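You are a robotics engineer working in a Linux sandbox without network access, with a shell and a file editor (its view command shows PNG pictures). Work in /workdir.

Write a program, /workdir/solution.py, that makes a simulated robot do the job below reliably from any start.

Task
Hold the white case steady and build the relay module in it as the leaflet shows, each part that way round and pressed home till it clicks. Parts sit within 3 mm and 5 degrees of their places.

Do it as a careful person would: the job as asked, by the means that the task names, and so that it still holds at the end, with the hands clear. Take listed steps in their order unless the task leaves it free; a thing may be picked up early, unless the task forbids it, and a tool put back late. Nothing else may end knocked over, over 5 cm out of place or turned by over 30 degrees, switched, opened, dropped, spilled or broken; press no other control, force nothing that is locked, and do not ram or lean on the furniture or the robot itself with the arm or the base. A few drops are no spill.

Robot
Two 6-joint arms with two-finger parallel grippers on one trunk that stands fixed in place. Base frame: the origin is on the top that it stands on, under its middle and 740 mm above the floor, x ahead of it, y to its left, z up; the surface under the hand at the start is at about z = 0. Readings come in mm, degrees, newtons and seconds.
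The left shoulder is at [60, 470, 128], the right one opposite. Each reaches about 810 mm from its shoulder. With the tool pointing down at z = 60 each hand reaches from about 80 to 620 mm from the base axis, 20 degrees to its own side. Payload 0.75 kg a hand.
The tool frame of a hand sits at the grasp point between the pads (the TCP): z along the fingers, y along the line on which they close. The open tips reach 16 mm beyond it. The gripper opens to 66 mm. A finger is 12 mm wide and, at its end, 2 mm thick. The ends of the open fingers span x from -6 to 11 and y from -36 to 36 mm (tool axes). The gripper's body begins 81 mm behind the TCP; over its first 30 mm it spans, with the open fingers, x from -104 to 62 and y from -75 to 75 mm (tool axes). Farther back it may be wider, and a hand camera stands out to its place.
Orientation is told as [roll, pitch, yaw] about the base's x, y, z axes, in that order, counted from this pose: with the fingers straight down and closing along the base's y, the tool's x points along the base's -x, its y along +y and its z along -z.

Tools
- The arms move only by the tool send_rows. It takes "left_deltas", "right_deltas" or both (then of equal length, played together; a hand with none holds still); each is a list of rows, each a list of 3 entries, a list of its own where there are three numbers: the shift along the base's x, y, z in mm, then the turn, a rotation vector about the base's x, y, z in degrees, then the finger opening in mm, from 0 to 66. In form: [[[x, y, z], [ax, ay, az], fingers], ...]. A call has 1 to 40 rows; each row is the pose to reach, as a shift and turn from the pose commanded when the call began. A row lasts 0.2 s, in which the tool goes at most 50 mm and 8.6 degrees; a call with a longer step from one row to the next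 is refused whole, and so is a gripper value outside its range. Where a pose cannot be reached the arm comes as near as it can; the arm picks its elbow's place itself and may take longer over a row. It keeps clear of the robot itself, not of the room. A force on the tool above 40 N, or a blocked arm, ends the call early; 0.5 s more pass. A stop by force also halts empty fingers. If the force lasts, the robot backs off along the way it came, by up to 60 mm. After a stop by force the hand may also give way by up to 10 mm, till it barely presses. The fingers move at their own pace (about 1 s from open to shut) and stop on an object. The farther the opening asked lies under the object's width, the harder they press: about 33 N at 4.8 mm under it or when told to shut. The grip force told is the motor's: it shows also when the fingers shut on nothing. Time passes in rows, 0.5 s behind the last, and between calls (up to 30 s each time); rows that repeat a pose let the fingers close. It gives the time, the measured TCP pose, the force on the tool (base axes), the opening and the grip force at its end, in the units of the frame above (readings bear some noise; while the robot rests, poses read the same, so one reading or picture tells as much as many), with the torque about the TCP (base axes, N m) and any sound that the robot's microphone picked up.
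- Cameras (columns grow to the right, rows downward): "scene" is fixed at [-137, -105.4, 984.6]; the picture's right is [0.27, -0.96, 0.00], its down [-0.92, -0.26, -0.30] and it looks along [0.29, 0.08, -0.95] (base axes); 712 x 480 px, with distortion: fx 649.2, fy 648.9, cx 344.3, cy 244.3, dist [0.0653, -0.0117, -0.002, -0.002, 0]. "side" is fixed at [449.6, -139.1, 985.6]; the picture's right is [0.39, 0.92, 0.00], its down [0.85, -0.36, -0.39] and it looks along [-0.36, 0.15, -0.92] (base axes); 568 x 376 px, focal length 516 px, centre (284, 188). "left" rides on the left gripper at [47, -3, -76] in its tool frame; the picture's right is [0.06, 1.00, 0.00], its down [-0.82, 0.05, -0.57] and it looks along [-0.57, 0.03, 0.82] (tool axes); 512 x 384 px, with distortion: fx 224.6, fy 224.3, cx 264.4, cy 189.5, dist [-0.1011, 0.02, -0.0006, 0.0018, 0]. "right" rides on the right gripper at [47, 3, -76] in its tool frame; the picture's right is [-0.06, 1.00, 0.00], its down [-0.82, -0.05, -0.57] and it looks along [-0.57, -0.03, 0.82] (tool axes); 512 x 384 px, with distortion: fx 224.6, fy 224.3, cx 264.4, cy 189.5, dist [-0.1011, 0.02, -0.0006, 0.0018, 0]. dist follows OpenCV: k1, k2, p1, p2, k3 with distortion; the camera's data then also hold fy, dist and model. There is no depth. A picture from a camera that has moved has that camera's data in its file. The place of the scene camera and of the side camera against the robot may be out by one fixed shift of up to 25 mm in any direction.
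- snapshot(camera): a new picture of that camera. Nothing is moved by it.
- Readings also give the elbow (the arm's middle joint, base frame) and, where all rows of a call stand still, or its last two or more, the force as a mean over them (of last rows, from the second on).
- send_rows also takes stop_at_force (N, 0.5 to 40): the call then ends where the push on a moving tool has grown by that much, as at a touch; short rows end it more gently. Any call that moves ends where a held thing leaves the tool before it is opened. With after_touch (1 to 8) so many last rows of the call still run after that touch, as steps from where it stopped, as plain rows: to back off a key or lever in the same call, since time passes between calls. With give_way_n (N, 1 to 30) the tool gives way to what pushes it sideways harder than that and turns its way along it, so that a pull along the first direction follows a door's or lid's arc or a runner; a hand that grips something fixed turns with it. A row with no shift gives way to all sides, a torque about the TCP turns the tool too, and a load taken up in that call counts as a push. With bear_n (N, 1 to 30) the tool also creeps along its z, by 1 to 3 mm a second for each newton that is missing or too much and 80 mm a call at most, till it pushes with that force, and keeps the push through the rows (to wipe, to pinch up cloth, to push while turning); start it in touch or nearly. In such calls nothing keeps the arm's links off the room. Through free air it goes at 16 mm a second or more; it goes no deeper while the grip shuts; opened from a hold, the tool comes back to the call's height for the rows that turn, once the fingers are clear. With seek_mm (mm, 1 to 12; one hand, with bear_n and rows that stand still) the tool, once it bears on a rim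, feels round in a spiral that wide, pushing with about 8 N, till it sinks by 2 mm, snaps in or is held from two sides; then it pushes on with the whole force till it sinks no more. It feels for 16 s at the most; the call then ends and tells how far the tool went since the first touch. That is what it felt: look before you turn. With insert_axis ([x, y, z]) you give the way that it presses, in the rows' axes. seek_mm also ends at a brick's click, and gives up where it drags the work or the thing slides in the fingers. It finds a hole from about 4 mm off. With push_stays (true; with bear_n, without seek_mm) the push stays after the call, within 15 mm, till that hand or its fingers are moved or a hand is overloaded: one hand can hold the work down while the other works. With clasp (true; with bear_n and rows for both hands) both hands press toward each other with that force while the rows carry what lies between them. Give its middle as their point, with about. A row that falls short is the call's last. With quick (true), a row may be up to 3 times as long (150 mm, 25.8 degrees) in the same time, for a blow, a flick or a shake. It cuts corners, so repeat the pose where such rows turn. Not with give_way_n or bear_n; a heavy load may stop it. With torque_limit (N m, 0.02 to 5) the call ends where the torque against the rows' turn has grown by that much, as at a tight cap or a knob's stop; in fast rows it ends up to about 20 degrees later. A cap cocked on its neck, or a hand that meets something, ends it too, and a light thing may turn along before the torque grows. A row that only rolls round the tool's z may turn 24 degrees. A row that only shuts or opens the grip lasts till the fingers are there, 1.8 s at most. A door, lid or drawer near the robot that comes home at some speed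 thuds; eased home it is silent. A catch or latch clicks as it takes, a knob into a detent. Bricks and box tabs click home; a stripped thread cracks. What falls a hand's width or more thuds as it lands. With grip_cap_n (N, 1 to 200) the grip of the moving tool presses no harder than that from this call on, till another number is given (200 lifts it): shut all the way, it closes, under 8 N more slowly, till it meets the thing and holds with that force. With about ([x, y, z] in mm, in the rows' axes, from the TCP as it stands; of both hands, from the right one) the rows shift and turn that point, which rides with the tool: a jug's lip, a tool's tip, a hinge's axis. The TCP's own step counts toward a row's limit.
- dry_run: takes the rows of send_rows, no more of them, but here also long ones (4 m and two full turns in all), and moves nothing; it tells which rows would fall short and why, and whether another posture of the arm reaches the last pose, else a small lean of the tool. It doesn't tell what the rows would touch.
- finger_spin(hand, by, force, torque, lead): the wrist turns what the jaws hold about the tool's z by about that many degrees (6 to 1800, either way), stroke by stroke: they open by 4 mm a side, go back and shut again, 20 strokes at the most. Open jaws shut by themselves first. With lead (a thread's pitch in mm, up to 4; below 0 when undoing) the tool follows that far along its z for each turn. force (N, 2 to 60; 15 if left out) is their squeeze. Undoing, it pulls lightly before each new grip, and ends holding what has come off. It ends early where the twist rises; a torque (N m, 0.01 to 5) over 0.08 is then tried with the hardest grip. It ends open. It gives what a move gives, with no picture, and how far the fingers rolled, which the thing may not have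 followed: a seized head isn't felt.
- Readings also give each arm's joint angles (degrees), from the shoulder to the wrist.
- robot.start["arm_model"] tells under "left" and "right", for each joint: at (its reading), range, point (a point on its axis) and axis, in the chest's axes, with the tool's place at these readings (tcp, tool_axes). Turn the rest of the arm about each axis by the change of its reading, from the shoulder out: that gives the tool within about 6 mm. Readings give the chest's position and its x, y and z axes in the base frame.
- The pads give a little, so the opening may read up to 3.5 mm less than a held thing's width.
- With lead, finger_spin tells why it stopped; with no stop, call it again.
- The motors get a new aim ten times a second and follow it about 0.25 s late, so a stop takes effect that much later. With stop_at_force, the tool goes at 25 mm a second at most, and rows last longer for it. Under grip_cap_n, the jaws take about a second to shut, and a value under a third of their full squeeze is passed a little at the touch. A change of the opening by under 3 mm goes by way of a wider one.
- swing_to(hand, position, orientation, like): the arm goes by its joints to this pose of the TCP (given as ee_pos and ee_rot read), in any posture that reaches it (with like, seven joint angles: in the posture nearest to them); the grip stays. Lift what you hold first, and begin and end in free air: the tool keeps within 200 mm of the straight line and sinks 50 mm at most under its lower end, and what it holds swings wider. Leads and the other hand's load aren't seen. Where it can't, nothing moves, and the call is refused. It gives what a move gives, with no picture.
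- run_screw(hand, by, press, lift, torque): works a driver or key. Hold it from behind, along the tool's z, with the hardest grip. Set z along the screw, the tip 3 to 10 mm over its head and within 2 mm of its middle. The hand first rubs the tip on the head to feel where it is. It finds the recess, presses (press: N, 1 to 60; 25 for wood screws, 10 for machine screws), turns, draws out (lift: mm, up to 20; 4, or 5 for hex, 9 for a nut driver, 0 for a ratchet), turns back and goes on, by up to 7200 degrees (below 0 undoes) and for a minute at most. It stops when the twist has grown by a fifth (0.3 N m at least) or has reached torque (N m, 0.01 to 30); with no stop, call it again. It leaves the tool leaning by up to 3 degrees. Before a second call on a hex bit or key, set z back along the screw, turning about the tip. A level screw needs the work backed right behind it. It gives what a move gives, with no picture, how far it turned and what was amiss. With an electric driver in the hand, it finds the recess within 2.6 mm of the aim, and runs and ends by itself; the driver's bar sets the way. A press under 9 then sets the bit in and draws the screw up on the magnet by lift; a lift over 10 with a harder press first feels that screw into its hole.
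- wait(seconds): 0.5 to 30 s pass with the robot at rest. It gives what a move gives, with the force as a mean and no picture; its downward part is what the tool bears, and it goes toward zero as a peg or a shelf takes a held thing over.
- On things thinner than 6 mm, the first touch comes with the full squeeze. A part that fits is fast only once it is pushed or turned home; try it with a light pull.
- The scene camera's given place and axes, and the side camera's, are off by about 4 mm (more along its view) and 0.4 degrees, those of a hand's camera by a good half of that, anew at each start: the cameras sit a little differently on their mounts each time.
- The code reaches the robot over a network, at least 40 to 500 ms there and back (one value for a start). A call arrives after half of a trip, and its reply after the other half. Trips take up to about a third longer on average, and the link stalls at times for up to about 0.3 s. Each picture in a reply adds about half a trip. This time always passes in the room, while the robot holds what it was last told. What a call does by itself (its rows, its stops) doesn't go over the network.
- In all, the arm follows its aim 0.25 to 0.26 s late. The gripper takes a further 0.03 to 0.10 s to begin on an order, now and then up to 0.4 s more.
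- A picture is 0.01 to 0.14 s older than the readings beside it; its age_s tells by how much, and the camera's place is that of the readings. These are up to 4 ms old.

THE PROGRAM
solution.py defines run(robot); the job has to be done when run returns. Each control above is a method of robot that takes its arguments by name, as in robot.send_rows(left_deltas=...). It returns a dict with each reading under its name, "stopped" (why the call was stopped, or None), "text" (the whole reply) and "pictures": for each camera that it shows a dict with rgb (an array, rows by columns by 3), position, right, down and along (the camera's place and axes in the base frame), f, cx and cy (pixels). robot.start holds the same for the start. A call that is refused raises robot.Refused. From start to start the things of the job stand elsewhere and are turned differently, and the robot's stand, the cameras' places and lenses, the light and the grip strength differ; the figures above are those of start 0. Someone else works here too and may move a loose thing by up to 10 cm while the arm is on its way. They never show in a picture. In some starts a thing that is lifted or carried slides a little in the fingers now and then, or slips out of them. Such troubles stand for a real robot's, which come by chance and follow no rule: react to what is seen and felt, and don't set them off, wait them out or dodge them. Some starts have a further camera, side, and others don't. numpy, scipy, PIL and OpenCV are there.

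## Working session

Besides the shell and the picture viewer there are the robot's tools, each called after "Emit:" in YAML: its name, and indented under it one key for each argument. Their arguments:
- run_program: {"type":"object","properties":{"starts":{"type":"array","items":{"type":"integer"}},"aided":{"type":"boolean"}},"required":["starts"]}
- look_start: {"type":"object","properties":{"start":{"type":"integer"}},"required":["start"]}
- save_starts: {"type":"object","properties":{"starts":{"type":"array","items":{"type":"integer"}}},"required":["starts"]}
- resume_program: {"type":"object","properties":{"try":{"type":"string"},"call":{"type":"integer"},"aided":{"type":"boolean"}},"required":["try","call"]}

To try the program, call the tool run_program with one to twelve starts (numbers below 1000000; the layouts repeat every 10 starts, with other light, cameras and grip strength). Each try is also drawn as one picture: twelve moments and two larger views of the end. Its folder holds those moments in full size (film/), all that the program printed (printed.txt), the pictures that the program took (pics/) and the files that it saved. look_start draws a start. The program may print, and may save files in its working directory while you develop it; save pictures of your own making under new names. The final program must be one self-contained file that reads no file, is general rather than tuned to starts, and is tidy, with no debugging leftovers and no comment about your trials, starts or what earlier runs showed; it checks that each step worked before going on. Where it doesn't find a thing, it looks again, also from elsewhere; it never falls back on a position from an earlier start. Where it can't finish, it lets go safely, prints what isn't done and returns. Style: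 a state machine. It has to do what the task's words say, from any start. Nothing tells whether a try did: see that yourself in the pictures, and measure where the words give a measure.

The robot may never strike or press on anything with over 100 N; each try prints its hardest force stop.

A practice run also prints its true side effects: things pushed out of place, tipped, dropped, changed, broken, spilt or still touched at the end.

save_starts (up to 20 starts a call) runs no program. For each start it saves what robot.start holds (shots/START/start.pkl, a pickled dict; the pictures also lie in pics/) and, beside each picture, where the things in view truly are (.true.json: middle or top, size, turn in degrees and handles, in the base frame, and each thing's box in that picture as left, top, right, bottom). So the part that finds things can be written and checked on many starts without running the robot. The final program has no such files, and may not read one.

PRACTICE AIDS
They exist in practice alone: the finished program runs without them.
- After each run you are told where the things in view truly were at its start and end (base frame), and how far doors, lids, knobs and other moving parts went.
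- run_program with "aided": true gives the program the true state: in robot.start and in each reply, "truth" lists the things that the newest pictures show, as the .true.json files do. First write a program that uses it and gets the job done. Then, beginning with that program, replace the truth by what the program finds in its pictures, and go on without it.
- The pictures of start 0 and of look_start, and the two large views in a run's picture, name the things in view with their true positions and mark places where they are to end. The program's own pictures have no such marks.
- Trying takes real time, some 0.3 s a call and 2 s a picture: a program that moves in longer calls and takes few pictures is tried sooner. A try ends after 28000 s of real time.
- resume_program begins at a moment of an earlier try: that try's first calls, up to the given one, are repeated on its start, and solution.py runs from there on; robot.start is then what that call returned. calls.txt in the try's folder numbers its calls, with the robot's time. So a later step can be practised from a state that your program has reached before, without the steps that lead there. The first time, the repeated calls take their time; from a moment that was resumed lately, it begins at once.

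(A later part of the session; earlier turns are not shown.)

```bash
cd /workdir; cat src/f_arm.py src/g_things.py
```

```text
# ----------------------------------------------------------------------------
# Moving: each joint sticks until its aim is beyond a band round where it stands.
# ----------------------------------------------------------------------------

USUAL_DROOP = np.array([0, -0.5, 0.2, 0, 0, 0])
STIFFNESS = np.array([2.7, 4.6, 4.8, 1.1, 2.5, 0.28])  # N m a degree


def bend(hand, joints, force, point=None):
    """How far the joints give under a force at the pads, or at a point of what they hold."""
    pose = tcp_at(hand, joints)
    lever = ((pose @ PAD)[:3, 3] if point is None else point) - pose[:3, 3]
    return jacobian(hand, joints).T @ np.r_[np.degrees(force), np.cross(lever, force)] / 1000 / STIFFNESS


class Trouble(Exception):
    """A step did not go as it should."""


class Blocked(Trouble):
    """An arm could not go where it was to go."""


class Arm:
    """One arm. Its joints and pose are what it reads, put right by the joints' offsets; its aim is as sent."""

    def __init__(self, hand, link):
        self.hand, self.link = hand, link
        self.opening, self.offsets, self.droop = OPEN, np.zeros(6), USUAL_DROOP
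        self.given_mount = self.mount = None
        self.read(link.reply)
        self.aim, self.adrift = self.read_pose, True

    @property
    def joints(self):
        return self.reading + self.offsets

    @property
    def pose(self):
        return tcp_at(self.hand, self.joints)

    def read(self, reply):
        pose = shift(*reply[self.hand + '_ee_pos'])
        pose[:3, :3] = Rotation.from_euler('xyz', reply[self.hand + '_ee_rot'], degrees=True).as_matrix()
        self.reading = np.delete(np.array(reply[self.hand + '_joint angles'], float), 2)
        self.read_pose = pose @ FINGERS_DOWN
        rates, error = jacobian(self.hand, self.reading), step_between(tcp_at(self.hand, self.reading), self.read_pose)
        self.reading += np.linalg.solve(rates.T @ rates + 2 * np.eye(6), rates.T @ error)
        self.gap = reply[self.hand + '_opening']
        self.force = np.array(reply.get(self.hand + '_mean force', reply[self.hand + '_contact_force']))

    def solve(self, pose):
        return joints_for(self.hand, pose, self.reading)

    def band(self):
        """Half the friction band of each joint; the shoulder's grows with the arm's reach."""
        _, fore, wrist, _ = links(self.hand, self.joints)
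        reach = sum(norm((frame[:3, 3] - shoulder(self.hand))[:2]) for frame in (fore, wrist)) / 600
        return np.array([0.12, 0.42 + 0.5 * reach, 0.34, 0.12, 0.12, 0.1])

    def lead(self):
        """How far each joint's aim is ahead of it."""
        aimed = self.solve(self.aim)
        return self.droop.copy() if aimed is None else wrapped(aimed - self.reading)

    def play(self, poses, opening=None, free=True, heading=None, **options):
        """Sends the aim through poses, one a row."""
        if opening is not None:
            self.opening = float(np.clip(opening, 0, OPEN))
        before = self.reading
        reply = self.link.send({self: poses}, **options)
        if 'out of reach' in reply['text']:
            self.aim = tcp_at(self.hand, self.reading + self.droop)
        elif free and not reply['stopped']:
            lead, band, moved = self.lead(), self.band(), self.reading - before
            sliding = np.sign(moved if heading is None else heading) * (np.abs(moved) > 0.25)
            self.droop = np.where(sliding, lead - sliding * band, np.clip(self.droop, lead - band, lead + band))
        return reply

    def grip(self, opening, **options):
        return self.play([self.aim], opening, free=False, **options)

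    def aim_at(self, aim, speed=8.0, rest=0, **options):
        """Takes the aim to a pose in short, even rows."""
        step = step_between(self.aim, aim)
        count = min(int(np.ceil(max(norm(step[:3]) / speed, norm(step[3:]) / 3, 1))), 36)
        rows = [stepped(self.aim, step * k / count) for k in range(1, count + 1)]
        return self.play(rows + [aim] * rest, **options)

    def aim_for(self, goal, slack=0.0):
        """The aim that just draws the arm to the goal.

        Wrist joints that are within slack degrees stay, and the stiffer joints make up for them.
        """
        wanted = self.solve(goal)
        if wanted is None:
            raise Blocked(f'the {self.hand} arm cannot reach its goal')
        error = wrapped(wanted - self.joints)
        stays = (np.abs(error) < slack) & (np.arange(6) >= 3)
        if stays.any():
            rates = jacobian(self.hand, self.joints)[:3]
            error[:3] += np.linalg.solve(rates[:, :3], rates[:, stays] @ error[stays])
        pull = np.clip(error / [0.02, 0.1, 0.04, 0.1, 0.1, 0.1], -1, 1)
        lead = np.where(stays, self.lead(), error + self.droop + pull * self.band())
        return tcp_at(self.hand, self.reading + lead)

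    def relax(self):
        """Takes any push off the hand."""
        aim = self.aim_for(self.pose)
        if norm(step_between(self.aim, aim)) > 1:
            self.aim_at(aim, free=False)

    def aim_to_push(self, goal, force):
        """The aim that draws the arm to the goal and there makes its pads push with a force."""
        joints = self.line(goal)[-1]
        onward = np.linalg.solve(jacobian(self.hand, joints), np.r_[unit(force), 0, 0, 0])
        leads = self.droop + self.band() * np.clip(onward / 0.03, -1, 1) + bend(self.hand, joints, force)
        return tcp_at(self.hand, joints - self.offsets + leads)

    def aim_to_stand(self, joints, force=np.zeros(3), point=None):
        """The aim that keeps the arm in a posture while it pushes with a force."""
        return tcp_at(self.hand, joints - self.offsets + self.droop + bend(self.hand, joints, force, point))

    def may_reach(self, pose, opening):
        """Asks the robot, which keeps its hands off its own body by a margin, whether a pose is allowed."""
        joints = joints_for(self.hand, pose)
        step = step_between(self.aim, pose if joints is None else tcp_at(self.hand, joints - self.offsets))
        reply = self.link.call('dry_run', **{self.hand + '_deltas': [[step[:3].tolist(), step[3:].tolist(), opening]]})
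        return 'no clear posture' not in reply['text'] or 'other arm' in reply['text']

    def settle(self, goal, tolerance=0.5, axis=(0, 0, 1), tries=5):
        """Brings the arm to a goal nearby; it may be farther off along the axis than across it."""
        for _ in range(tries):
            error = step_between(self.pose, goal)
            along = error[:3] @ axis
            if max(norm(error[:3] - along * np.array(axis)), abs(along) / 2.5, norm(error[3:]) / 2.5) < tolerance:
                return True
            self.check(self.aim_at(self.aim_for(goal, slack=0.5), rest=1))
        return False

    def check(self, reply):
        if reply['stopped'] or 'out of reach' in reply['text']:
            raise Blocked(f'the {self.hand} arm was held up: {reply["stopped"] or "out of reach"}')
        return reply

    def line(self, goal):
        """Postures along a straight way of the TCP."""
        step = step_between(self.pose, goal)
        count = int(max(norm(step[:3]) / 3, norm(step[3:]), 1)) + 1
        path = [self.joints]
        for share in np.arange(1, count + 1) / count:
            path.append(joints_for(self.hand, stepped(self.pose, step * share), path[-1]))
            if path[-1] is None:
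                raise Blocked(f'the {self.hand} arm cannot reach its goal')

    def swing(self, joints):
        """Goes to a posture nearby by the joints; this also makes the aim known exactly."""
        aimed = joints - self.offsets + USUAL_DROOP
        pose = tcp_at(self.hand, aimed)
        angles = Rotation.from_matrix((pose @ FINGERS_DOWN)[:3, :3]).as_euler('xyz', degrees=True)
        reply = self.link.call('swing_to', hand=self.hand, position=pose[:3, 3].tolist(), orientation=angles.tolist(),
                               like=np.insert(aimed, 2, 0).tolist())
        self.adrift = 'is now the measured' in reply['text']
        self.aim, self.droop = self.read_pose if self.adrift else pose, USUAL_DROOP
        self.check(reply)

    def travel(self, path, opening=None):
        """Runs along a path; where the wrist lies straight, poses do not tell its posture, so there it swings."""
        straight = np.abs(path[:, 4]) < 10
        straight[0] |= self.adrift
        while straight.any() and not straight[straight.argmax():].all():
            first = straight.argmax()
            last = first + straight[first:].argmin()
            if first > 1:
                self.follow(path[:first], opening)
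            self.swing(path[last])
            path, straight = np.r_[[self.joints], path[last:]], np.r_[False, straight[last:]]
        self.follow(path, opening)

    def follow(self, path, opening=None, speed=30.0, **options):
        """Runs along closely spaced postures, easing in and out."""
        heading = np.gradient(path, axis=0)
        pulls = np.clip(heading / (0.05 * np.abs(heading).max() + 1e-9), -1, 1)
        aims = tcp_at(self.hand, path - self.offsets + self.droop + self.band() * pulls)
        ending = np.trunc(pulls[-8:].mean(axis=0) * 1.1)
        steps = [step_between(a, b) for a, b in zip([self.aim, *aims], aims)]
        cost = np.cumsum([max(norm(s[:3]) / speed, norm(s[3:]) / 6.0, 1e-6) for s in steps])
        rows, done = [], 0.0
        while done < cost[-1] - 1e-6:
            done = min(done + min(1.0, 0.4 + 0.6 * done, 0.2 + 0.5 * (cost[-1] - done)), cost[-1])
            k = min(np.searchsorted(cost, done), len(aims) - 1)
            before = cost[k - 1] if k else 0.0
            rows.append(stepped(aims[k - 1] if k else self.aim, steps[k] * (done - before) / (cost[k] - before)))
        while len(rows) > 40:
            self.check(self.play(rows[:40], opening, free=False))
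            rows = rows[40:]
        return self.check(self.play(rows, opening, heading=ending, **options))

    def slide(self, goal, opening=None, speed=14.0, **options):
        return self.follow(self.line(goal), opening, speed, **options)

    def rise(self, height):
        """Goes straight up, as far as the arm reaches."""
        for share in (1, 0.7, 0.4) if height > 5 else ():
            goal = shift(z=share * height) @ self.pose
            if reachable(self.hand, goal, self.joints) is not None:
                return self.slide(goal)


class Link:
    """The robot's controls, keeping both arms' readings up to date."""

    def __init__(self, robot):
        self.robot, self.reply = robot, robot.start
        self.arms = {hand: Arm(hand, self) for hand in HANDS}
        self.fixed_cameras = [camera for camera in ('scene', 'side') if camera in robot.start['pictures']]
        self.clicks = self.pops = 0

    def send(self, aims, **options):
        """Sends the aims of one arm or both through poses, one a row."""
        for arm, poses in aims.items():
            steps = [step_between(arm.aim, pose) for pose in poses]
            options[arm.hand + '_deltas'] = [[s[:3].tolist(), s[3:].tolist(), arm.opening] for s in steps]
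        reply = self.call('send_rows', **options)
        for arm, poses in aims.items():
            arm.aim = poses[-1]
            if 'is now the measured' in reply['text']:
                arm.aim, arm.droop, arm.adrift = arm.read_pose, USUAL_DROOP, True
            arm.adrift |= 'out of reach' in reply['text']
        return reply

    def ramp(self, aims, speed=5.0, rest=1):
        """Takes the aims of both arms to poses nearby, in step."""
        steps = {arm: step_between(arm.aim, aim) for arm, aim in aims.items()}
        count = int(np.clip(max(max(norm(s[:3]) / speed, norm(s[3:]) / 3) for s in steps.values()) + 1, 1, 36))
        shares = np.minimum(np.arange(1, count + rest + 1) / count, 1)
        return self.send({arm: [stepped(arm.aim, step * share) for share in shares] for arm, step in steps.items()})

    def call(self, control, **arguments):
        try:
            reply = getattr(self.robot, control)(**arguments)
        except self.robot.Refused as refusal:
            raise Trouble(f'{control} was refused: {refusal}')
        if 'left_ee_pos' in reply:
            self.reply = reply
            for arm in self.arms.values():
                arm.read(reply)
        heard = str(reply.get('heard'))
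        self.clicks += heard.count('snap') + heard.count('click')
        self.pops += heard.count('pop')
        return reply
# ----------------------------------------------------------------------------
# The things of the job, and the leaflet's steps.
# ----------------------------------------------------------------------------

DOWN, TO_BACK, TO_FRONT = np.array([0.0, 0, -1]), np.array([0.0, 1, 0]), np.array([0.0, -1, 0])
BOARD_Z = 8.0
SOCKET_Z = BOARD_Z + 4.4
HOOD_Z = BOARD_Z + 2.1
PLUG_Z = BOARD_Z + 7.5
RAIL_HEIGHT = 12.0

TRAY_PLACES = {'orange relay 1': (-71.2, 30), 'blue relay 1': (-23.2, 30), 'blue relay 2': (24.8, 30),
               'orange relay 2': (72.8, 30), 'radio': (-75, -30), 'converter': (-31, -30),
               'fuse': (7, -30), 'display': (67, -30)}


@dataclass(eq=False)
class Grip:
    """Where the fingers take a thing, in its frame."""
    width: float
    opening: float       # before and after the hold
    middle: tuple        # x and y of the pads
    tips_z: float
    yaws: tuple          # directions in which the hand may face
    pitches: tuple       # leans of the hand, the best first
    slack: float = 3.5   # by how much the width may be off

    def grasps(self):
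        """Every grasp, with a small cost for being less handy."""
        return [(grasp_pose(self, yaw, pitch), 0.03 * rank)
                for yaw in self.yaws for rank, pitch in enumerate(self.pitches)]

    def is_met_by(self, gap):
        return abs(gap - self.width + 1) < self.slack


@dataclass
class Step:
    """One part's way home, in the case's frame."""
    name: str
    kind: str
    hand: str
    home: np.ndarray
    axis: np.ndarray
    depth: float         # from meeting the rim to home

    @property
    def is_sideways(self):
        return self.axis is not DOWN

    @property
    def hides_case(self):
        return self.kind in ('board', 'hood')

    def short_of_home(self, gap):
        return shift(*-self.axis * gap) @ self.home


LEANS = (0, -6, -12, -18, -24, -30, -36, 8, 16, 24)
GRIPS = {
    'left ear': Grip(24, 44, (-89.3, 0), 4.0, (0, 180), (-45, -50, -40, -54, -34, -28, -22, 22, 28, 34)),
    'right ear': Grip(24, 44, (89.3, 0), 4.0, (180, 0), (-45, -50, -40, -54, -34, -28, -22, 22, 28, 34)),
    'board': Grip(14, 30, (5.6, 0), 14.0, (90, -90), LEANS + (30,)),
    'hood': Grip(56, 66, (0, 0), 26.0, (0, 180), LEANS + (30,)),
    'orange': Grip(29, 43, (0, 0), 16.5, (0, 180), LEANS),
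    'blue': Grip(29, 43, (0, 0), 14.0, (0, 180), LEANS),
    'converter': Grip(32, 46, (0, 0), 13.0, (0, 180), LEANS),
    'radio': Grip(32, 46, (0, 0), 14.0, (0, 180), LEANS),
    'fuse': Grip(22, 36, (0, 0), 13.0, (0, 180), LEANS),
    'display': Grip(38, 52, (0, 0), 9.5, (0, 180), LEANS),
    'plug': Grip(22, 36, (0, -5), 4.0, (90, -90), LEANS),
}
STEPS = (
    [Step('board', 'board', 'left', shift(z=BOARD_Z), DOWN, 14 - BOARD_Z)]
    + [Step(name, name.split()[0], 'right', shift(x, 0, SOCKET_Z), DOWN, 5.5)
       for name, x in (('orange relay 1', -63), ('blue relay 1', -46), ('blue relay 2', -29),
                       ('orange relay 2', -12), ('converter', 27), ('fuse', 63), ('radio', 46))]
    + [Step('hood', 'hood', 'left', shift(z=HOOD_Z), DOWN, 36),
       Step('display', 'display', 'right', shift(36, 0, HOOD_Z + 41.8), DOWN, 6.5)]
    + [Step('front left plug', 'plug', 'right', upright(-36, -47.3, PLUG_Z, 0), TO_BACK, 8),
       Step('front right plug', 'plug', 'left', upright(36, -47.3, PLUG_Z, 0), TO_BACK, 8),
       Step('back right plug', 'plug', 'left', upright(36, 47.3, PLUG_Z, 180), TO_FRONT, 8),
       Step('back left plug', 'plug', 'right', upright(-36, 47.3, PLUG_Z, 180), TO_FRONT, 8)])

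BULKS = {
    'case': [(-80, 80, -46, 46, 0, 14), (-102, 102, -12, 12, 0, 14)],
    'board': [(-76.5, 76.5, -42.5, 42.5, 0, 1.6), (-72.5, 71, -18, 18, 0, 10.1), (-1.4, 12.6, -20, 20, 0, 31.7)]
    + [(x - 13, x + 13, y - 7, y + 7, 0, 20.4) for x in (-36, 36) for y in (-35.5, 35.5)],
    'rails': [(-50, 50, -48, 48, 0, 12)],
}


def grasp_pose(grip, yaw, pitch):
    """The tool's pose in the thing's frame."""
    tool = pointing((0, 0, 0), yaw, pitch)
    pad, corners = apply(tool, [3.0, 0, 10]), apply(tool, [[-1.8, 0, 16], [8.4, 0, 16]])
    return shift(grip.middle[0] - pad[0], grip.middle[1] - pad[1], grip.tips_z - corners[:, 2].min()) @ tool


class Thing:
    """A thing lies by itself, sits in another, or is held by an arm: its host."""

    def __init__(self, name, kind, place=None, host=None):
        self.name, self.kind, self.shape = name, kind, SHAPES.get(kind)
        self.floor = RAIL_HEIGHT if kind == 'board' else 0.0
        self.put(host, place)

    def put(self, host, place):
        self.host, self.place = host, place
        self.seen, self.site, self.astray = {}, None, False

    def fall(self):
        """It has left the hand, and has to be looked for below it."""
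        pose = self.pose()
        self.put(None, upright(*pose[:2, 3], 0, yaw_of(pose)))
        self.floor, self.astray = 0.0, True

    def pose(self, arm=None):
        """Its pose; for an arm, as that arm's camera last saw it."""
        if isinstance(self.host, Thing):
            return self.host.pose(arm) @ self.place
        if self.host:
            return self.host.pose @ self.place
        return self.seen[arm].pose() if arm in self.seen else self.place

    def root(self):
        return self.host.root() if isinstance(self.host, Thing) else self

    def bulk(self):
        if self.kind in BULKS:
            return [(np.array(b[::2], float), np.array(b[1::2], float)) for b in BULKS[self.kind]]
        return [(self.shape.low, self.shape.high)]

    def boxes(self):
        if self.kind == 'leaflet':
            sheet = self.pose() @ shift(0, -96, 0) @ turn(x=62)
            return [(sheet, np.array([-210.0, 0, -120]), np.array([210.0, 300, 0]))]
        return [(self.pose(), low, high) for low, high in self.bulk()]

    def balls(self):
        """Balls that fill it, in its host's frame."""
        found = []
        for low, high in self.bulk():
            radius = np.clip((high - low).min() / 2, 5, 12)
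            inset = np.minimum(0.75 * radius, (high - low) / 2)
            ticks = [np.linspace(a, b, int(np.ceil((b - a) / 28)) + 1) for a, b in zip(low + inset, high - inset)]
            found += [[*centre, radius] for centre in itertools.product(*ticks)]
        return placed(self.place, np.array(found))
```

```bash
cd /workdir; cat src/h_job.py src/g_world.py
```

```text
# ----------------------------------------------------------------------------
# The bench: what is where, how the arms get about, and how things are found.
# ----------------------------------------------------------------------------

OTHER = {'left': 'right', 'right': 'left'}
REST_POSES = {'left': pointing((285, 300, 215), -45), 'right': pointing((230, -290, 230), 45)}
LOOKOUT = shift(45, 0, -150)
SCAN = [np.array([x, y], float) for x in (190, 60, -60, 300) for y in (0, -150, 170, -300, 310)]
TABLE = (150, 0), (260, 420)
# How far off a guess may be: in mm and degrees, and in pixels.
WIDE = ([4, 4, 6, 2.5, 2.5, 2], 22)
NEAR = ([3, 3, 3, 1.5, 1.5, 1.5], 14)
STEADY = ([1.5, 1.5, 1.5, 0.2, 0.2, 0.5], 9)
CLOSE = ([1.2, 1.2, 1.2, 0.7, 0.7, 0.7], 7)
JUST_TAKEN = ([0.6, 0.3, 0.8, 0.3, 0.6, 0.3], 6)
HELD_STILL = ([0.15, 0.1, 0.15, 0.1, 0.2, 0.1], 4)
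HELD_LOOSE = ([3, 0.2, 5, 0.3, 6, 0.3], 22)
ALL_YAWS = np.arange(0, 360, 12.0)
LOOKALIKES = {'plug': (90, 180, 270), 'orange': (), 'blue': (), 'converter': (), 'fuse': ()}
GOOD_FIT, CLEAR_FIT, GOOD_FIND = 0.5, 0.62, 0.42
SURE_FIND = {'plug': 0.58, 'hood': 0.62, 'tray': 0.5}


class Missing(Trouble):
    """A thing is not where it should be."""

    def __init__(self, thing):
        super().__init__(f'the {thing.name} is not where it was')
        self.thing = thing


class Moved(Trouble):
    """A thing was found near where it should be."""

    def __init__(self, thing):
        super().__init__(f'the {thing.name} has moved')
        self.thing = thing


class Bench:
    def __init__(self, robot):
        self.link = Link(robot)
        self.arms = self.link.arms
        self.chart = Chart(self.arms)
        self.things = {kind: Thing(kind, kind) for kind in ('tray', 'case', 'board', 'hood', 'leaflet', 'rails')}
        self.case, self.tray = self.things['case'], self.things['tray']
        for name, (x, y) in TRAY_PLACES.items():
            self.things[name] = Thing(name, name.split()[0], shift(x, y, 5), self.tray)
        self.plugs = [Thing(f'plug {k + 1}', 'plug') for k in range(4)]
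        self.things.update({plug.name: plug for plug in self.plugs})
        self.hold = self.berth = None

    @property
    def holder(self):
        return self.hold and self.arms[self.hold.hand]

    def lost(self):
        return [thing for thing in self.things.values()
                if (thing.place is None or thing.astray) and thing.kind not in ('leaflet', 'rails')]

    def known(self):
        return [thing for thing in self.things.values() if thing.root().place is not None]

    def load(self, arm):
        return next((thing for thing in self.things.values() if thing.host is arm), None)

    def loads(self):
        return [thing for thing in self.things.values() if isinstance(thing.host, Arm)]

    def group(self, thing):
        """The shapes of a thing and of all that sits in it, with their places in its frame."""
        parts = [part for part in self.things.values() if part.host is thing]
        return [(thing.shape, np.eye(4))] + [(part.shape, part.place) for part in parts]

    # -- getting about ---------------------------------------------------------

    def load_balls(self, arm):
        return self.load(arm).balls() if self.load(arm) else NO_BALLS

    def boxes(self, without=()):
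        return [box for thing in self.known() if thing not in without and not isinstance(thing.host, Arm)
                for box in thing.boxes()]

    def room(self, arm, opening=None):
        other = self.arms[OTHER[arm.hand]]
        others = arm_balls(other.hand, other.joints, np.r_[hand_balls(other.gap), self.load_balls(other)])
        return Room(arm.hand, hand_balls(max(arm.gap, opening or 0)), self.boxes(), others + [0, 0, 0, ARM_GAP],
                    self.load_balls(arm))

    def try_to_go(self, arm, pose):
        """Takes the hand to a pose in free air, if there is a free way; an empty hand opens."""
        goal, opening = reachable(arm.hand, pose), None if self.load(arm) else OPEN
        path = None if goal is None else self.room(arm, opening).route(arm.joints, goal)
        if path is not None:
            arm.travel(path, opening)
        return path is not None

    def go(self, arm, pose):
        if not self.try_to_go(arm, pose):
            raise Blocked(f'no free way for the {arm.hand} arm')

    def rest(self, arm):
        if norm(step_between(arm.pose, REST_POSES[arm.hand])) > 30:
            self.go(arm, REST_POSES[arm.hand])

    def leave(self, arm, height):
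        """Takes the hand up; where something is in the way there, to wherever it has more room."""
        room = self.room(arm)
        upward = postures_for(arm.hand, [above(arm.pose, rise) for rise in np.arange(6, height, 6)], arm.joints)
        gaps = room.clearance([arm.joints, *upward])
        if gaps.min() > min(gaps[0], 12) - 2:
            arm.rise(height)
        elif len(path := room.way_out(arm.joints)) > 1:
            arm.follow(spaced(path), speed=10)

    def lookout(self, arm, point, spin):
        """A roomy pose, with the wrist spun by about so much, from which the hand's camera sees a point on the table."""
        room, best = self.room(arm, None if self.load(arm) else OPEN), (-np.inf, None)
        for yaw, pitch in itertools.product(range(-180, 180, 20), (10, -10, -25)):
            pose = pointing((*point, 10), yaw, pitch) @ LOOKOUT
            joints = reachable(arm.hand, pose)
            if joints is not None and joints[4] > 20:
                gap = room.clearance(joints)[0]
                score = min(gap, 50) - 0.15 * abs(abs(joints[5]) - spin) - 0.03 * norm(joints - arm.joints) + 0.3 * pitch
                best = max(best, (score if gap > 20 else -np.inf, pose), key=lambda pair: pair[0])
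        return best[1]

    # -- looking ---------------------------------------------------------------

    def snapshot(self, camera):
        return View(self.link.call('snapshot', camera=camera)['pictures'][camera])

    def overviews(self):
        """A new view from each fixed camera."""
        views = {camera: self.snapshot(camera) for camera in self.link.fixed_cameras}
        for camera, view in views.items():
            view.eye = Eye(self.chart, camera, view.given)
        return list(views.values())

    def look(self, arm):
        view = self.snapshot(arm.hand)
        view.eye = Eye(self.chart, arm.hand, view.given, arm)
        view.fingers = [(shape, inverse(arm.mount)) for shape in finger_shapes(arm.gap)]
        return view

    def calibrate(self, arm):
        """Finds how the hand's camera sits against the open fingers."""
        view = self.snapshot(arm.hand)
        arm.given_mount = inverse(arm.read_pose) @ view.given
        tips, roots = finger_shapes(arm.gap)
        guess = inverse(arm.given_mount)
        found = fit(view, [(tips, np.eye(4))], guess, [2, 2, 3, 0.25, 0.25, 0.25], [(roots, guess)],
                    pivot=arm.given_mount, reach=14)
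        arm.mount = inverse(found.pose) if found.support > 0.7 else arm.given_mount
        return found.support > 0.7

    def measure(self, view, thing, level, guess=None):
        """Fits a thing near where it is expected."""
        camera, arm, (doubt, reach) = inverse(view.pose), view.eye.arm, level
        others = [(other.shape, camera @ other.pose(arm)) for other in self.known()
                  if thing not in (other, other.host) and other.shape and other.kind != 'leaflet']
        guess = camera @ (thing.pose(arm) if guess is None else guess)
        pivot = inverse(thing.place) @ PAD if isinstance(thing.host, Arm) else None
        found = fit(view, self.group(thing), guess, doubt, others, pivot, camera[:3, 2], reach)
        if reach > 10 and pivot is None:
            found = fit(view, self.group(thing), found.pose, CLOSE[0], others, up=camera[:3, 2], reach=CLOSE[1])
        found.seen = view.pose @ found.pose
        return found

    def colours(self, view):
        if view.colours is None:
            loads = [(load.shape, inverse(view.pose) @ load.pose()) for load in self.loads()]
            balls = [arm_balls(arm.hand, arm.joints, hand_balls(arm.gap))
                     for arm in self.arms.values() if arm is not view.eye.arm]
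            view.colours = Colours(view, loads, np.concatenate([POST_BALLS, *balls]))
        return view.colours

    def rate(self, view, thing, guess):
        """Fits a thing near a guess, and tells how well edges and colours bear that out."""
        found = self.measure(view, thing, WIDE, guess)
        pattern = pattern_of(self.group(thing), inverse(found.pose)[:3, 3], -thing.floor, 400)
        (match,), (found.in_sight,) = self.colours(view).scores(pattern, found.pose)
        found.quality = min(found.support, 1.2) * match
        return found

    def rate_all_ways(self, view, thing, guess):
        """The best fit among the ways round in which a thing looks much alike."""
        best = self.rate(view, thing, guess)
        for _ in range(2 if best.quality > 0.2 else 0):
            level = upright(*best.seen[:2, 3], guess[2, 3], yaw_of(best.seen)) if thing.kind == 'plug' else best.seen
            rivals = [self.rate(view, thing, level @ turn(z=angle)) for angle in LOOKALIKES.get(thing.kind, (180,))]
            best, second = sorted([best, *rivals, Fit(None)], key=lambda one: -one.quality)[:2]
            best.lead = best.quality - second.quality
            if not any(best is rival for rival in rivals):
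                break
        return best

    def is_taken(self, thing, pose):
        """Whether another thing is known to lie there."""
        centre = np.r_[apply(pose, [*thing.shape.middle[:2], 6]), 0.0]
        boxes = [box for other in self.known() if other.root() is not thing and other.kind != 'rails'
                 and not isinstance(other.host, Arm) for box in other.boxes()]
        return box_gaps(centre[None], boxes)[0] < 6

    def search(self, view, thing, middle, reach, yaws=ALL_YAWS, count=3):
        """The likeliest places of a thing that lies on the table, the best first."""
        guesses = candidates(self.colours(view), self.group(thing), shift(z=thing.floor), middle, reach, yaws, count)
        guesses = [(score, pose) for score, pose in guesses if not self.is_taken(thing, pose)]
        rate = self.rate_all_ways if yaws is ALL_YAWS else self.rate
        found = [rate(view, thing, pose) for score, pose in guesses if score > max(0.5, guesses[0][0] - 0.25)]
        return sorted(found, key=lambda one: -one.quality)

    def note(self, view, thing, found, charted=True):
        """Takes a fit for true."""
        arm = view.eye.arm
        if isinstance(thing.host, Arm):
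            thing.place = arm.mount @ found.pose
        elif thing.host:
            thing.place = inverse(thing.host.pose(arm)) @ view.pose @ found.pose
        else:
            sighting = Sighting(view, found.pose)
            if charted:
                self.chart.add(thing, sighting)
            if arm:
                thing.seen[arm] = sighting

    def search_near(self, view, thing):
        pose = thing.pose()
        yaws = ALL_YAWS if thing.kind == 'plug' else yaw_of(pose) + np.arange(-24, 25, 8)
        return self.search(view, thing, pose[:2, 3], 40, yaws, 2)

    def track(self, view, thing, level, enough=GOOD_FIT):
        """Follows a thing that should be very near where it was last seen; farther off, where it fits badly there."""
        found = [self.measure(view, thing, level)]
        if found[0].support < enough:
            found += [self.measure(view, thing, WIDE)]
        if found[-1].support < enough and not thing.host:
            found += [one for one in self.search_near(view, thing) if one.quality > GOOD_FIND]
        best = max(found, key=lambda one: one.support)
        if best.support < GOOD_FIT:
            raise Missing(thing)
        self.note(view, thing, best, charted=False)

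    def watch(self, view, part, level=HELD_STILL):
        """Follows a held part, which can only slide and tip between the pads."""
        found, slid = self.measure(view, part, level), False
        if found.support < 0.55:
            loose = self.measure(view, part, HELD_LOOSE)
            slid = loose.support > max(found.support + 0.2, GOOD_FIT)
            found = loose if slid else found
        if slid or level is not HELD_STILL:
            self.note(view, part, found)
        return found

    def spot(self, view, thing):
        """Finds a thing again that should lie about where it was."""
        found = [(self.rate_all_ways if thing.kind == 'plug' else self.rate)(view, thing, thing.pose())]
        if found[0].quality < CLEAR_FIT:
            found += self.search_near(view, thing)
        best = max(found, key=lambda one: one.quality)
        if best.quality < (0.6 if best.support > 0.65 else 1) * GOOD_FIND:
            raise Missing(thing)
        self.note(view, thing, best)

    def look_at(self, point, spin):
        """A view of a point from the nearer free hand that can get there."""
        nearer_first = sorted(self.arms.values(), key=lambda arm: norm(shoulder(arm.hand)[:2] - point))
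        for arm in sorted(nearer_first, key=lambda arm: bool(self.load(arm))):
            pose = self.lookout(arm, point, spin)
            if pose is not None and self.try_to_go(arm, pose):
                return self.look(arm)
        return None

    def look_round(self, things, point):
        """Looks round a point for things of one kind, and again from another side at a find that is in doubt."""
        things, kind = list(things), things[0].kind
        for spin in (0, 90):
            view, doubtful = self.look_at(point, spin), []
            for found in self.search(view, things[0], point, 130, count=5 + len(things)) if view else []:
                if things and found.quality > 0.35 and not self.is_taken(things[0], found.seen):
                    is_clear = found.in_sight > 0.55 and (found.lead > 0.08 or kind == 'plug')
                    if is_clear and found.quality > SURE_FIND.get(kind, GOOD_FIND):
                        self.note(view, things.pop(0), found)
                    else:
                        doubtful.append(found)
            if not things or not doubtful:
                return
            point = doubtful[0].seen[:2, 3]

    def find(self, things, views):
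        """Finds things of one kind by a hand's camera: where the fixed cameras suggest, else all over the table."""
        points = [(0.5, thing.pose()[:2, 3]) for thing in things if thing.place is not None]
        for thing in things:
            thing.put(None, None)
        hints = [(found, view) for view in views
                 for found in self.search(view, things[0], *TABLE, count=3 + len(things))]
        points += [(found.quality, found.seen[:2, 3]) for found, _ in hints] + [(0.25, spot) for spot in SCAN]
        tried = []
        for point in [point for quality, point in sorted(points, key=lambda pair: -pair[0]) if quality >= 0.25]:
            left = [thing for thing in things if thing.place is None]
            covered = tried + [thing.place[:2, 3] for thing in things if thing not in left]
            if left and all(norm(point - other) > 35 for other in covered):
                tried.append(point)
                self.look_round(left, point)
        for thing, view in itertools.product(things, views):
            if thing.place is None:
                raise Trouble(f'the {thing.name} is nowhere to be seen')
            for found in [found for found, source in hints if source is view]:
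                error = step_between(thing.pose(), view.pose @ found.pose)
                is_same = norm(error[:2]) < 20 + norm(thing.shape.high) / 2 and norm(error[3:]) < 15
                if is_same and found.quality > GOOD_FIND:
                    self.chart.confirm(thing, Sighting(view, found.pose))
                    break

    def find_leaflet(self, views):
        leaflet = self.things['leaflet']
        found = [(found, view) for view in views
                 for found in self.search(view, leaflet, (450, 0), (170, 220), np.arange(-132, -47, 6.0))]
        best, view = max(found, key=lambda pair: pair[0].quality, default=(None, None))
        if best and best.quality > GOOD_FIND:
            self.note(view, leaflet, best)
        return leaflet.place is not None
# ----------------------------------------------------------------------------
# The chart: things stand upright on the table and stay put, so their sightings
# tell both where they are and how far the joints and the fixed cameras are off.
# ----------------------------------------------------------------------------

JOINT_DOUBT = [1.5, 1.0, 1.0, 1.5, 2.2, 2.5]
CAMERA_DOUBT = [4, 4, 4, 0.4, 0.4, 0.4]
SOURCES = ('left', 'right', 'scene', 'side')
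DOUBTS = np.r_[JOINT_DOUBT, JOINT_DOUBT, CAMERA_DOUBT, CAMERA_DOUBT, 14, 14, 14]


class Sighting:
    """The pose of a thing in one view."""

    def __init__(self, view, in_camera):
        self.eye, self.in_camera = view.eye, in_camera
        self.rates = np.stack([step_between(self.pose(), self.eye.pose(0.1 * nudge) @ in_camera) / 0.1
                               for nudge in np.eye(len(self.eye.unknowns))], axis=1)

    def pose(self):
        return self.eye.pose() @ self.in_camera


class Eye:
    """Where a camera was when it took a picture, by the chart as it stands."""

    def __init__(self, chart, source, given, arm=None):
        self.chart, self.source, self.given, self.arm = chart, source, given, arm
        self.reading = arm.reading if arm else None
        first = 6 * SOURCES.index(source)
        self.unknowns = list(range(first, first + 6)) + ([] if arm else [24, 25, 26])

    def pose(self, nudge=0.0):
        errors = self.chart.errors[self.unknowns] + nudge
        if self.arm:
            return tcp_at(self.source, self.reading + errors) @ self.arm.mount
        return shift(*errors[6:]) @ self.given @ from_twist(errors[:6])


@dataclass
class Site:
    """One stay of a thing on the table."""
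    pose: np.ndarray
    size: float
    sightings: list


class Chart:
    def __init__(self, arms):
        self.arms, self.errors, self.sites = arms, np.zeros(len(DOUBTS)), []

    def confirm(self, thing, sighting):
        """Takes in a sighting that agrees with a thing's site, instead of older ones from much the same posture."""
        eye, site, cost = sighting.eye, thing.site, self.improve()
        errors, poses, older = self.errors.copy(), [other.pose.copy() for other in self.sites], site.sightings
        site.sightings = [sighting] + older
        self.improve()
        agrees = self.improve() < cost + 30
        if agrees:
            site.sightings = [sighting] + [old for old in older if old.eye.source != eye.source
                                           or (eye.arm and np.abs(old.eye.reading - eye.reading).max() > 15)]
        else:
            self.errors, site.sightings = errors, older
            for other, pose in zip(self.sites, poses):
                other.pose[:] = pose
        self.improve()
        return agrees

    def add(self, thing, sighting):
        """Takes in any sighting; where it does not agree, the thing gets a new site."""
        if thing.site is None or not self.confirm(thing, sighting):
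            pose = sighting.pose()
            thing.put(None, upright(*pose[:2, 3], thing.floor, yaw_of(pose)))
            thing.site = Site(thing.place, norm(thing.shape.high - thing.shape.low), [sighting])
            self.sites.append(thing.site)
            self.improve()

    def equations(self, site, sighting):
        """A sighting's misfit, and its change with the errors and with the site, all in units of doubt."""
        eye, seen = sighting.eye, sighting.pose()
        ray = seen[:3, 3] - eye.pose()[:3, 3]
        smallness = norm(ray) / site.size
        along = np.outer(unit(ray), unit(ray))
        weight = np.diag([0, 0, 0, 1 / (0.8 + smallness), 1 / (0.8 + smallness), 1 / (0.8 + 0.2 * smallness)])
        weight[:3, :3] = (np.eye(3) - along) / 2.5 + along / (2.5 + 0.005 * smallness * norm(ray))
        return weight @ step_between(site.pose, seen), weight @ sighting.rates, -weight[:, [0, 1, 5]]

    def improve(self):
        """One step of least squares; gives the misfit that is left."""
        count = len(DOUBTS) + 3 * len(self.sites)
        rows, sides = [np.eye(len(DOUBTS), count) / DOUBTS[:, None]], [-self.errors / DOUBTS]
        for k, site in enumerate(self.sites):
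            for sighting in site.sightings:
                misfit, by_errors, by_site = self.equations(site, sighting)
                rows.append(np.zeros((6, count)))
                rows[-1][:, sighting.eye.unknowns] = by_errors
                rows[-1][:, len(DOUBTS) + 3 * k:len(DOUBTS) + 3 * k + 3] = by_site
                sides.append(-misfit)
        rows, sides = np.concatenate(rows), np.concatenate(sides)
        change = np.linalg.lstsq(rows, sides, rcond=None)[0]
        self.errors += change[:len(DOUBTS)]
        for site, (x, y, yaw) in zip(self.sites, change[len(DOUBTS):].reshape(-1, 3)):
            site.pose[:] = stepped(site.pose, np.array([x, y, 0, 0, 0, yaw]))
        for k, hand in enumerate(HANDS):
            self.arms[hand].offsets = self.errors[6 * k:6 * k + 6].copy()
        return norm(rows @ change - sides) ** 2
```

```bash
cd /workdir; cat dev/ld.py dev/snd.py dev/prs.py dev/sh.py dev/replay.py; cat dev/exp_head.py dev/e27.py dev/e23.py dev/mkexp.sh dev/mkfinal.py
```

```text
import pickle,glob,sys,cv2,numpy as np
from mont import mont
def load(run):
    d=glob.glob(f'/workdir/runs/{run:03d}_*')[0] if isinstance(run,int) else run
    return unpack(pickle.load(open(d+'/log.pkl','rb')))
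def unpack(x):
    for n,k,r in x[1]:
        for p in r.get('pictures',{}).values():
            if p['rgb'].ndim<3:p['rgb']=cv2.imdecode(p['rgb'],1)
    return x
def pic(l,i): 
    return list(l[i][2]['pictures'].values())[0]
def bgr(p): return p['rgb'][...,::-1].copy()
import sys,re,glob
for d in sorted(glob.glob(f'/workdir/runs/{sys.argv[1]}*')):
    out=[];cur=''
    for l in open(d+'/trace.txt'):
        m=re.match(r'CK \d+ \(\d+\) (\w+) (.*) \d+s',l)
        if m:cur=m[1][:3].lower()+':'+''.join(w[:3] for w in m[2].split())
        m=re.search(r"! (\d+) .*heard: ([^']*)",l)
        if m:out.append((cur,m[1],m[2]))
    s=' '.join(o[2] for o in out)
    print(d[-12:],s.count('snap'),s.count('pop'),[o for i,o in enumerate(out) if o[2]!='snap' or not o[0].startswith('pre') or sum(p[0]==o[0] for p in out)>1])
import sys,re,glob
import numpy as np
rows={}
for d in sorted(glob.glob(f'/workdir/runs/{sys.argv[1]}*')):
    cur=None
    for l in open(d+'/trace.txt'):
        m=re.match(r'CK (\d+) \(\d+\) (\w+) (.*) \d+s',l)
        if m:
            cur=[] if m[2]=='PRESS' else None
            if cur is not None:rows.setdefault(m[3],[]).append((d[-2:]+'@'+m[1],cur));last=None
        elif cur is not None:
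            m=re.match(r'  offset (\d+) (\S+) \[(.*?)\] \[(.*?)\] F \[(.*?)\]',l)
            if m and m[1]!=last:
                last=m[1];a=np.array(m[3].split(),float);F=np.array(m[5].split(),float)
                cur.append(f"{m[2]}({a[0]:.1f},{a[1]+a[2]:.1f})"+(f"F{F[2]:.0f}" if 'plug' not in list(rows)[-1] else ''))
            m=re.search(r"! (\d+) .*heard: ([^']*)",l)
            if m:cur.append(('SEEK' if 'first touch' in l else '')+m[2].upper()+'@'+m[1])
for k,v in rows.items():
    if len(sys.argv)>2 and not re.search(sys.argv[2],k):continue
    print(k)
    for n,c in v:print('  ',n,' '.join(c))
"""python sh.py run call... : overlays of the fits made in those pictures"""
from ld import *
import os
def sh(run,calls,sc=1.5,cols=3,crop=None,lines=True,out='a',gamma=.75):
    d=sorted(glob.glob(f'/workdir/runs/{run}*'))[0];s,l=load(d);N=pickle.load(open(d+'/notes.pkl','rb'));ims=[]
    for c in calls:
        o=cv2.resize((255*(bgr(pic(l,c-1))/255)**gamma).astype(np.uint8),None,fx=sc,fy=sc,interpolation=cv2.INTER_CUBIC)
        for n in N:
            if n.get('call')==c-1 and lines:
                for p,q,w in zip(n['a'].astype(float),n['b'].astype(float),n['w']):cv2.line(o,tuple(np.round(((p+.5)*sc-.5)*16).astype(int)),tuple(np.round(((q+.5)*sc-.5)*16).astype(int)),(0,255,255) if w>.45 else (0,0,255),1,cv2.LINE_AA,4)
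        if crop:o=o[int(crop[1]*sc):int(crop[3]*sc),int(crop[0]*sc):int(crop[2]*sc)]
        ims.append(o)
    cv2.imwrite(f'/workdir/v/{out}.png',mont(ims,cols,1,calls))
if __name__=='__main__':
    kw=dict(a.split('=') for a in sys.argv[2:] if '=' in a)
    sh(sys.argv[1],[int(a) for a in sys.argv[2:] if '=' not in a],**{k:eval(v) for k,v in kw.items()})
"""offline: job+view at a snapshot call of a run"""
import pickle,glob,json,time,sys
exec(open('/tmp/lib.py').read())
from mont import mont
from ld import load
class Fake:
    def __init__(s,start):s.start=start;s.Refused=Exception;s.log=[];s.notes=[];s.base=0;s.t0=time.time()
def logof(run):return load(sorted(glob.glob(f'/workdir/runs/{run}*'))[0])
def at(run,call,ck):
    global REC
    s,l=logof(run);REC=r=Fake(s);job=restore(*ck)
    for n,k,rep in l[:call]:
        if 'left_ee_pos' in rep:
            for a in job.arms.values():a.read(rep)
    if l[call-1][0]!='snapshot':return job,None
    r.snapshot=lambda camera:l[call-1][2]
    cam=l[call-1][1]['camera']
    if cam in HANDS:return job,job.look(job.arms[cam])
    v=job.snapshot(cam);v.eye=Eye(job.chart,cam,v.given);return job,v
def draw(view,fits,sc=1.5,gamma=.75):
    o=cv2.resize((255*(view.rgb[...,::-1]/255)**gamma).astype(np.uint8),None,fx=sc,fy=sc,interpolation=cv2.INTER_CUBIC)
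    for f in fits:
        e=f.edges
        if e is None:continue
        a=view.project(apply(f.pose,e.points-e.halves*.5));b=view.project(apply(f.pose,e.points+e.halves*.5))
        for p,q,w in zip(a,b,e.weight):cv2.line(o,tuple(np.round(((p+.5)*sc-.5)*16).astype(int)),tuple(np.round(((q+.5)*sc-.5)*16).astype(int)),(0,255,255) if w>.45 else (0,0,255),1,cv2.LINE_AA,4)
    return o
import pickle,time,json,glob,traceback,io,os
np.set_printoptions(precision=1,suppress=True,linewidth=200)
class Rec:
    def __init__(s,r):s.r=r;s.start=r.start;s.log=[];s.Refused=r.Refused;s.notes=[];s.base=0;s.t0=time.time()
    def __getattr__(s,n):
        def f(**k):
            r=getattr(s.r,n)(**k);s.log.append((n,k,{**r,'pictures':{c:{**p,'rgb':cv2.imencode('.png',p['rgb'])[1]} for c,p in r.get('pictures',{}).items()}}))
            if s.said() not in([],['taken']):print('  !',len(s.log),s.said())
            return r
        return f
    def said(s):return [x[:260] for x in s.log[-1][2]['text'].split('\n') if not x.startswith(('left_','right_','t:','chest','left j','right j','stops so','hardest'))]
    def save(s):
        pickle.dump((s.start,s.log),open('log.pkl','wb'));pickle.dump(s.notes,open('notes.pkl','wb'))
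def truth_pose(t):return upright(t['centre'][0],t['centre'][1],t['foot_top_z'][0],t['yaw'])
REC=None
def _named():
    N={('shape',k):v for k,v in SHAPES.items()};N.update({('step',s.name):s for s in STEPS});N.update({('grip',k):v for k,v in GRIPS.items()})
    N.update({('state',s.name):s for s in State});N.update({('class',k):v for k,v in globals().items() if isinstance(v,type) and v.__module__==Shape.__module__});N['robot',0]=REC;return N
class Pk(pickle.Pickler):
    def persistent_id(s,o):return s.ids.get(id(o))
class Unpk(pickle.Unpickler):
    def persistent_load(s,p):return GRIPS['plug'] if 'pin' in p else _named()[tuple(p.split('|')) if p[-1]!='0' or p.startswith('step') else (p.split('|')[0],0)]
def checkpoint(job,tag):
    n=len(REC.log)+REC.base;keep=job.link.reply,job.trouble;job.link.reply=None
    if job.trouble:job.trouble=(type(job.trouble).__name__,getattr(job.trouble,'thing',None))
    p=Pk(open(f'ck_{n}.pkl','wb'),4);p.ids={id(v):f'{k[0]}|{k[1]}' for k,v in _named().items()}
    if not os.path.exists(f'ck_{n}.done'):p.dump(job)
    job.link.reply,job.trouble=keep;print('CK',n,f'({len(REC.log)})',tag,f'{time.time()-REC.t0:.0f}s')
def restore(run,n):
    job=Unpk(open(glob.glob(f'/workdir/runs/{run}*/ck_{n}.pkl')[0],'rb')).load();REC.base=n;job.link.reply=REC.start
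    if job.trouble:k,t=job.trouble;job.trouble=globals()[k](t or 'earlier')
    if not isinstance(job.pops_before,dict):job.pops_before={n:0 for n in job.done}
    for k,v in vars(Job(REC)).items():vars(job).setdefault(k,v)
    if isinstance(job.done,list):
        job.done={n:next(t for t in job.things.values() if t.host is job.case and np.allclose(t.place,s.home)) for n,s in zip(job.done,STEPS)};job.step=STEPS[min(len(job.done),13)]
    for t in job.things.values():vars(t).setdefault('astray',False);vars(t).setdefault('floor',12. if t.kind=='board' else 0.)
    return job
def tilt_of(pose):return np.degrees(np.arccos(np.clip(pose[2, 2], -1, 1)))
_match=Edges.match
def match(e,o,b):
    r=_match(e,o,b);e.weight=r[1];Fit.last=e;return r
Edges.match=match
_measure=Bench.measure
def measure(job,view,thing,level,guess=None):
    g=thing.pose(view.eye.arm) if guess is None else guess
    f=_measure(job,view,thing,level,guess);e=f.edges=Fit.last if f.count else None
    if VERBOSE>(guess is not None):print('   see',len(REC.log),thing.name,f'sup {f.support:.2f} n {f.count}',to_twist(inverse(g@shift(*thing.shape.middle))@f.seen@shift(*thing.shape.middle)).round(1),f'tilt {tilt_of(f.seen):.1f} z {f.seen[2,3]:.1f}')
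    call=max([i for i,x in enumerate(REC.log) if x[0]=='snapshot' and x[1]['camera']==view.eye.source],default=-1)
    if e is not None:REC.notes.append(dict(call=call,name=thing.name,kind=thing.kind,pose=f.pose,guess=inverse(view.pose)@g,held=isinstance(thing.host,Arm),cam=view.given,mount=view.eye.arm and view.eye.arm.mount,given_mount=view.eye.arm and view.eye.arm.given_mount,support=f.support,a=view.project(apply(f.pose,e.points-e.halves*.5)).astype('f2'),b=view.project(apply(f.pose,e.points+e.halves*.5)).astype('f2'),w=e.weight.astype('f2')))
    return f
Bench.measure=measure
_rate=Bench.rate
def rate(job,view,thing,guess):
    f=_rate(job,view,thing,guess)
    if VERBOSE:print(f'   rate {len(REC.log)} {view.eye.source} {thing.name} q {f.quality:.2f} sup {f.support:.2f} at',f.seen[:3,3].round(0),f'{yaw_of(f.seen):.0f} tilt {tilt_of(f.seen):.1f}')
    return f
Bench.rate=rate
_offset=Worker.offset
def offset(job,step,part):
    o=_offset(job,step,part)
    if VERBOSE:a=part.host;print(f'  offset {len(REC.log)} {o[0]:.1f}',o[1],o[2],'F',a.force,'case',job.case.pose(a)[:3,3],f'{yaw_of(job.case.pose(a)):.1f}',job.holder.force if job.hold else '')
    return o
Worker.offset=offset
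def desc(G):
    return f"y{yaw_of(G@FINGERS_DOWN):.0f}p{np.degrees(np.arcsin(G[:3,2]@(turn(z=yaw_of(G@FINGERS_DOWN))[:3,0])))*-1:.0f}" if G is not None else '-'
def _wrap(name):
    f=getattr(Job,name)
    def g(job):
        if name!='on_survey':checkpoint(job,name[3:].upper()+' '+(job.step.name if job.step else ''))
        if STOP(job):return State.END
        out=f(job)
        if name=='on_choose' and job.plan.take:P=job.plan;print(f'  plan {P.score:.0f} take {P.take.score:.0f} {P.take.thing.name} {desc(P.take.grasp)} hold {P.hold.score:.0f} {desc(P.hold.grasp)} x {P.hold.grip.middle}')
        if name in('on_find','on_finish','on_make_room'):report(job)
        return out
    setattr(Job,name,g)
for _n in [n for n in vars(Job) if n.startswith('on_')]:_wrap(_n)
STOP=lambda job:False
VERBOSE=1
def from_truth(job,T):
    n=0
    for t in T:
        k=t['name'].split()[-1]
        if k in('case','board','hood','leaflet'):job.things[k].place=truth_pose(t)
        if k=='display':job.tray.place=truth_pose(t)@shift(-67,30,-5)
        if k=='plug':job.plugs[n].place=truth_pose(t);n+=1
    job.things['rails'].place=job.things['board'].place@shift(z=-12)
def report(job):
    print(' chart',job.chart.errors[:12],job.chart.errors[24:],[(t.name,*[round(float(x)) for x in(*t.place[:2,3],yaw_of(t.place))]) for t in job.known() if t.host is None and t.kind!='rails'])
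class Tee:
    def __init__(s):s.f=open('trace.txt','w');s.o=sys.stdout
    def write(s,x):
        s.f.write(x);s.f.flush();s.line=getattr(s,'line','')+x
        if s.line.endswith('\n'):
            if not s.line.startswith((' ','CK')) or 'pop' in s.line or ('stopped' in s.line and 'seek' not in s.line and 'sank' not in s.line):s.o.write(s.line)
            s.line=''
    def flush(s):pass
def main(r):Job(r).run()
def run(robot):
    global REC
    REC=r=Rec(robot);sys.stdout=Tee()
    try:main(r)
    except Exception:print(traceback.format_exc(limit=-4).replace('\n','\n.'))
    finally:print(f'real {time.time()-r.t0:.0f}s cpu {time.process_time():.0f}s');sys.stdout=sys.stdout.o;r.save()
def main(r):
    job=Job(r)
    if int(r.start['left_ee_pos'][0])%2:job.link.fixed_cameras=['scene'];print('no side')
    job.run()
def main(r):
    global STOP
    t=r.start['t']
    if t<1:return Job(r).run()
    x=r.start['left_ee_pos']
    print('resume',t)
    if t>800:job=restore('040_start53',727)
    else:
        job=restore('040_start58',360);STOP=lambda j:j.state is State.HOLD and j.step.kind=='plug'
    job.run();print(job.link.clicks,job.link.pops)
cd /workdir; (echo "import sys"; cat src/[a-z]_*.py dev/exp_head.py "$@") > ${OUT:-solution.py}
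import glob,sys
parts=[open(p).read().strip('\n') for p in sorted(glob.glob('/workdir/src/[a-z]_*.py'))]
open(sys.argv[1] if len(sys.argv)>1 else '/workdir/solution.py','w').write('\n\n\n'.join(parts)+'\n')
```

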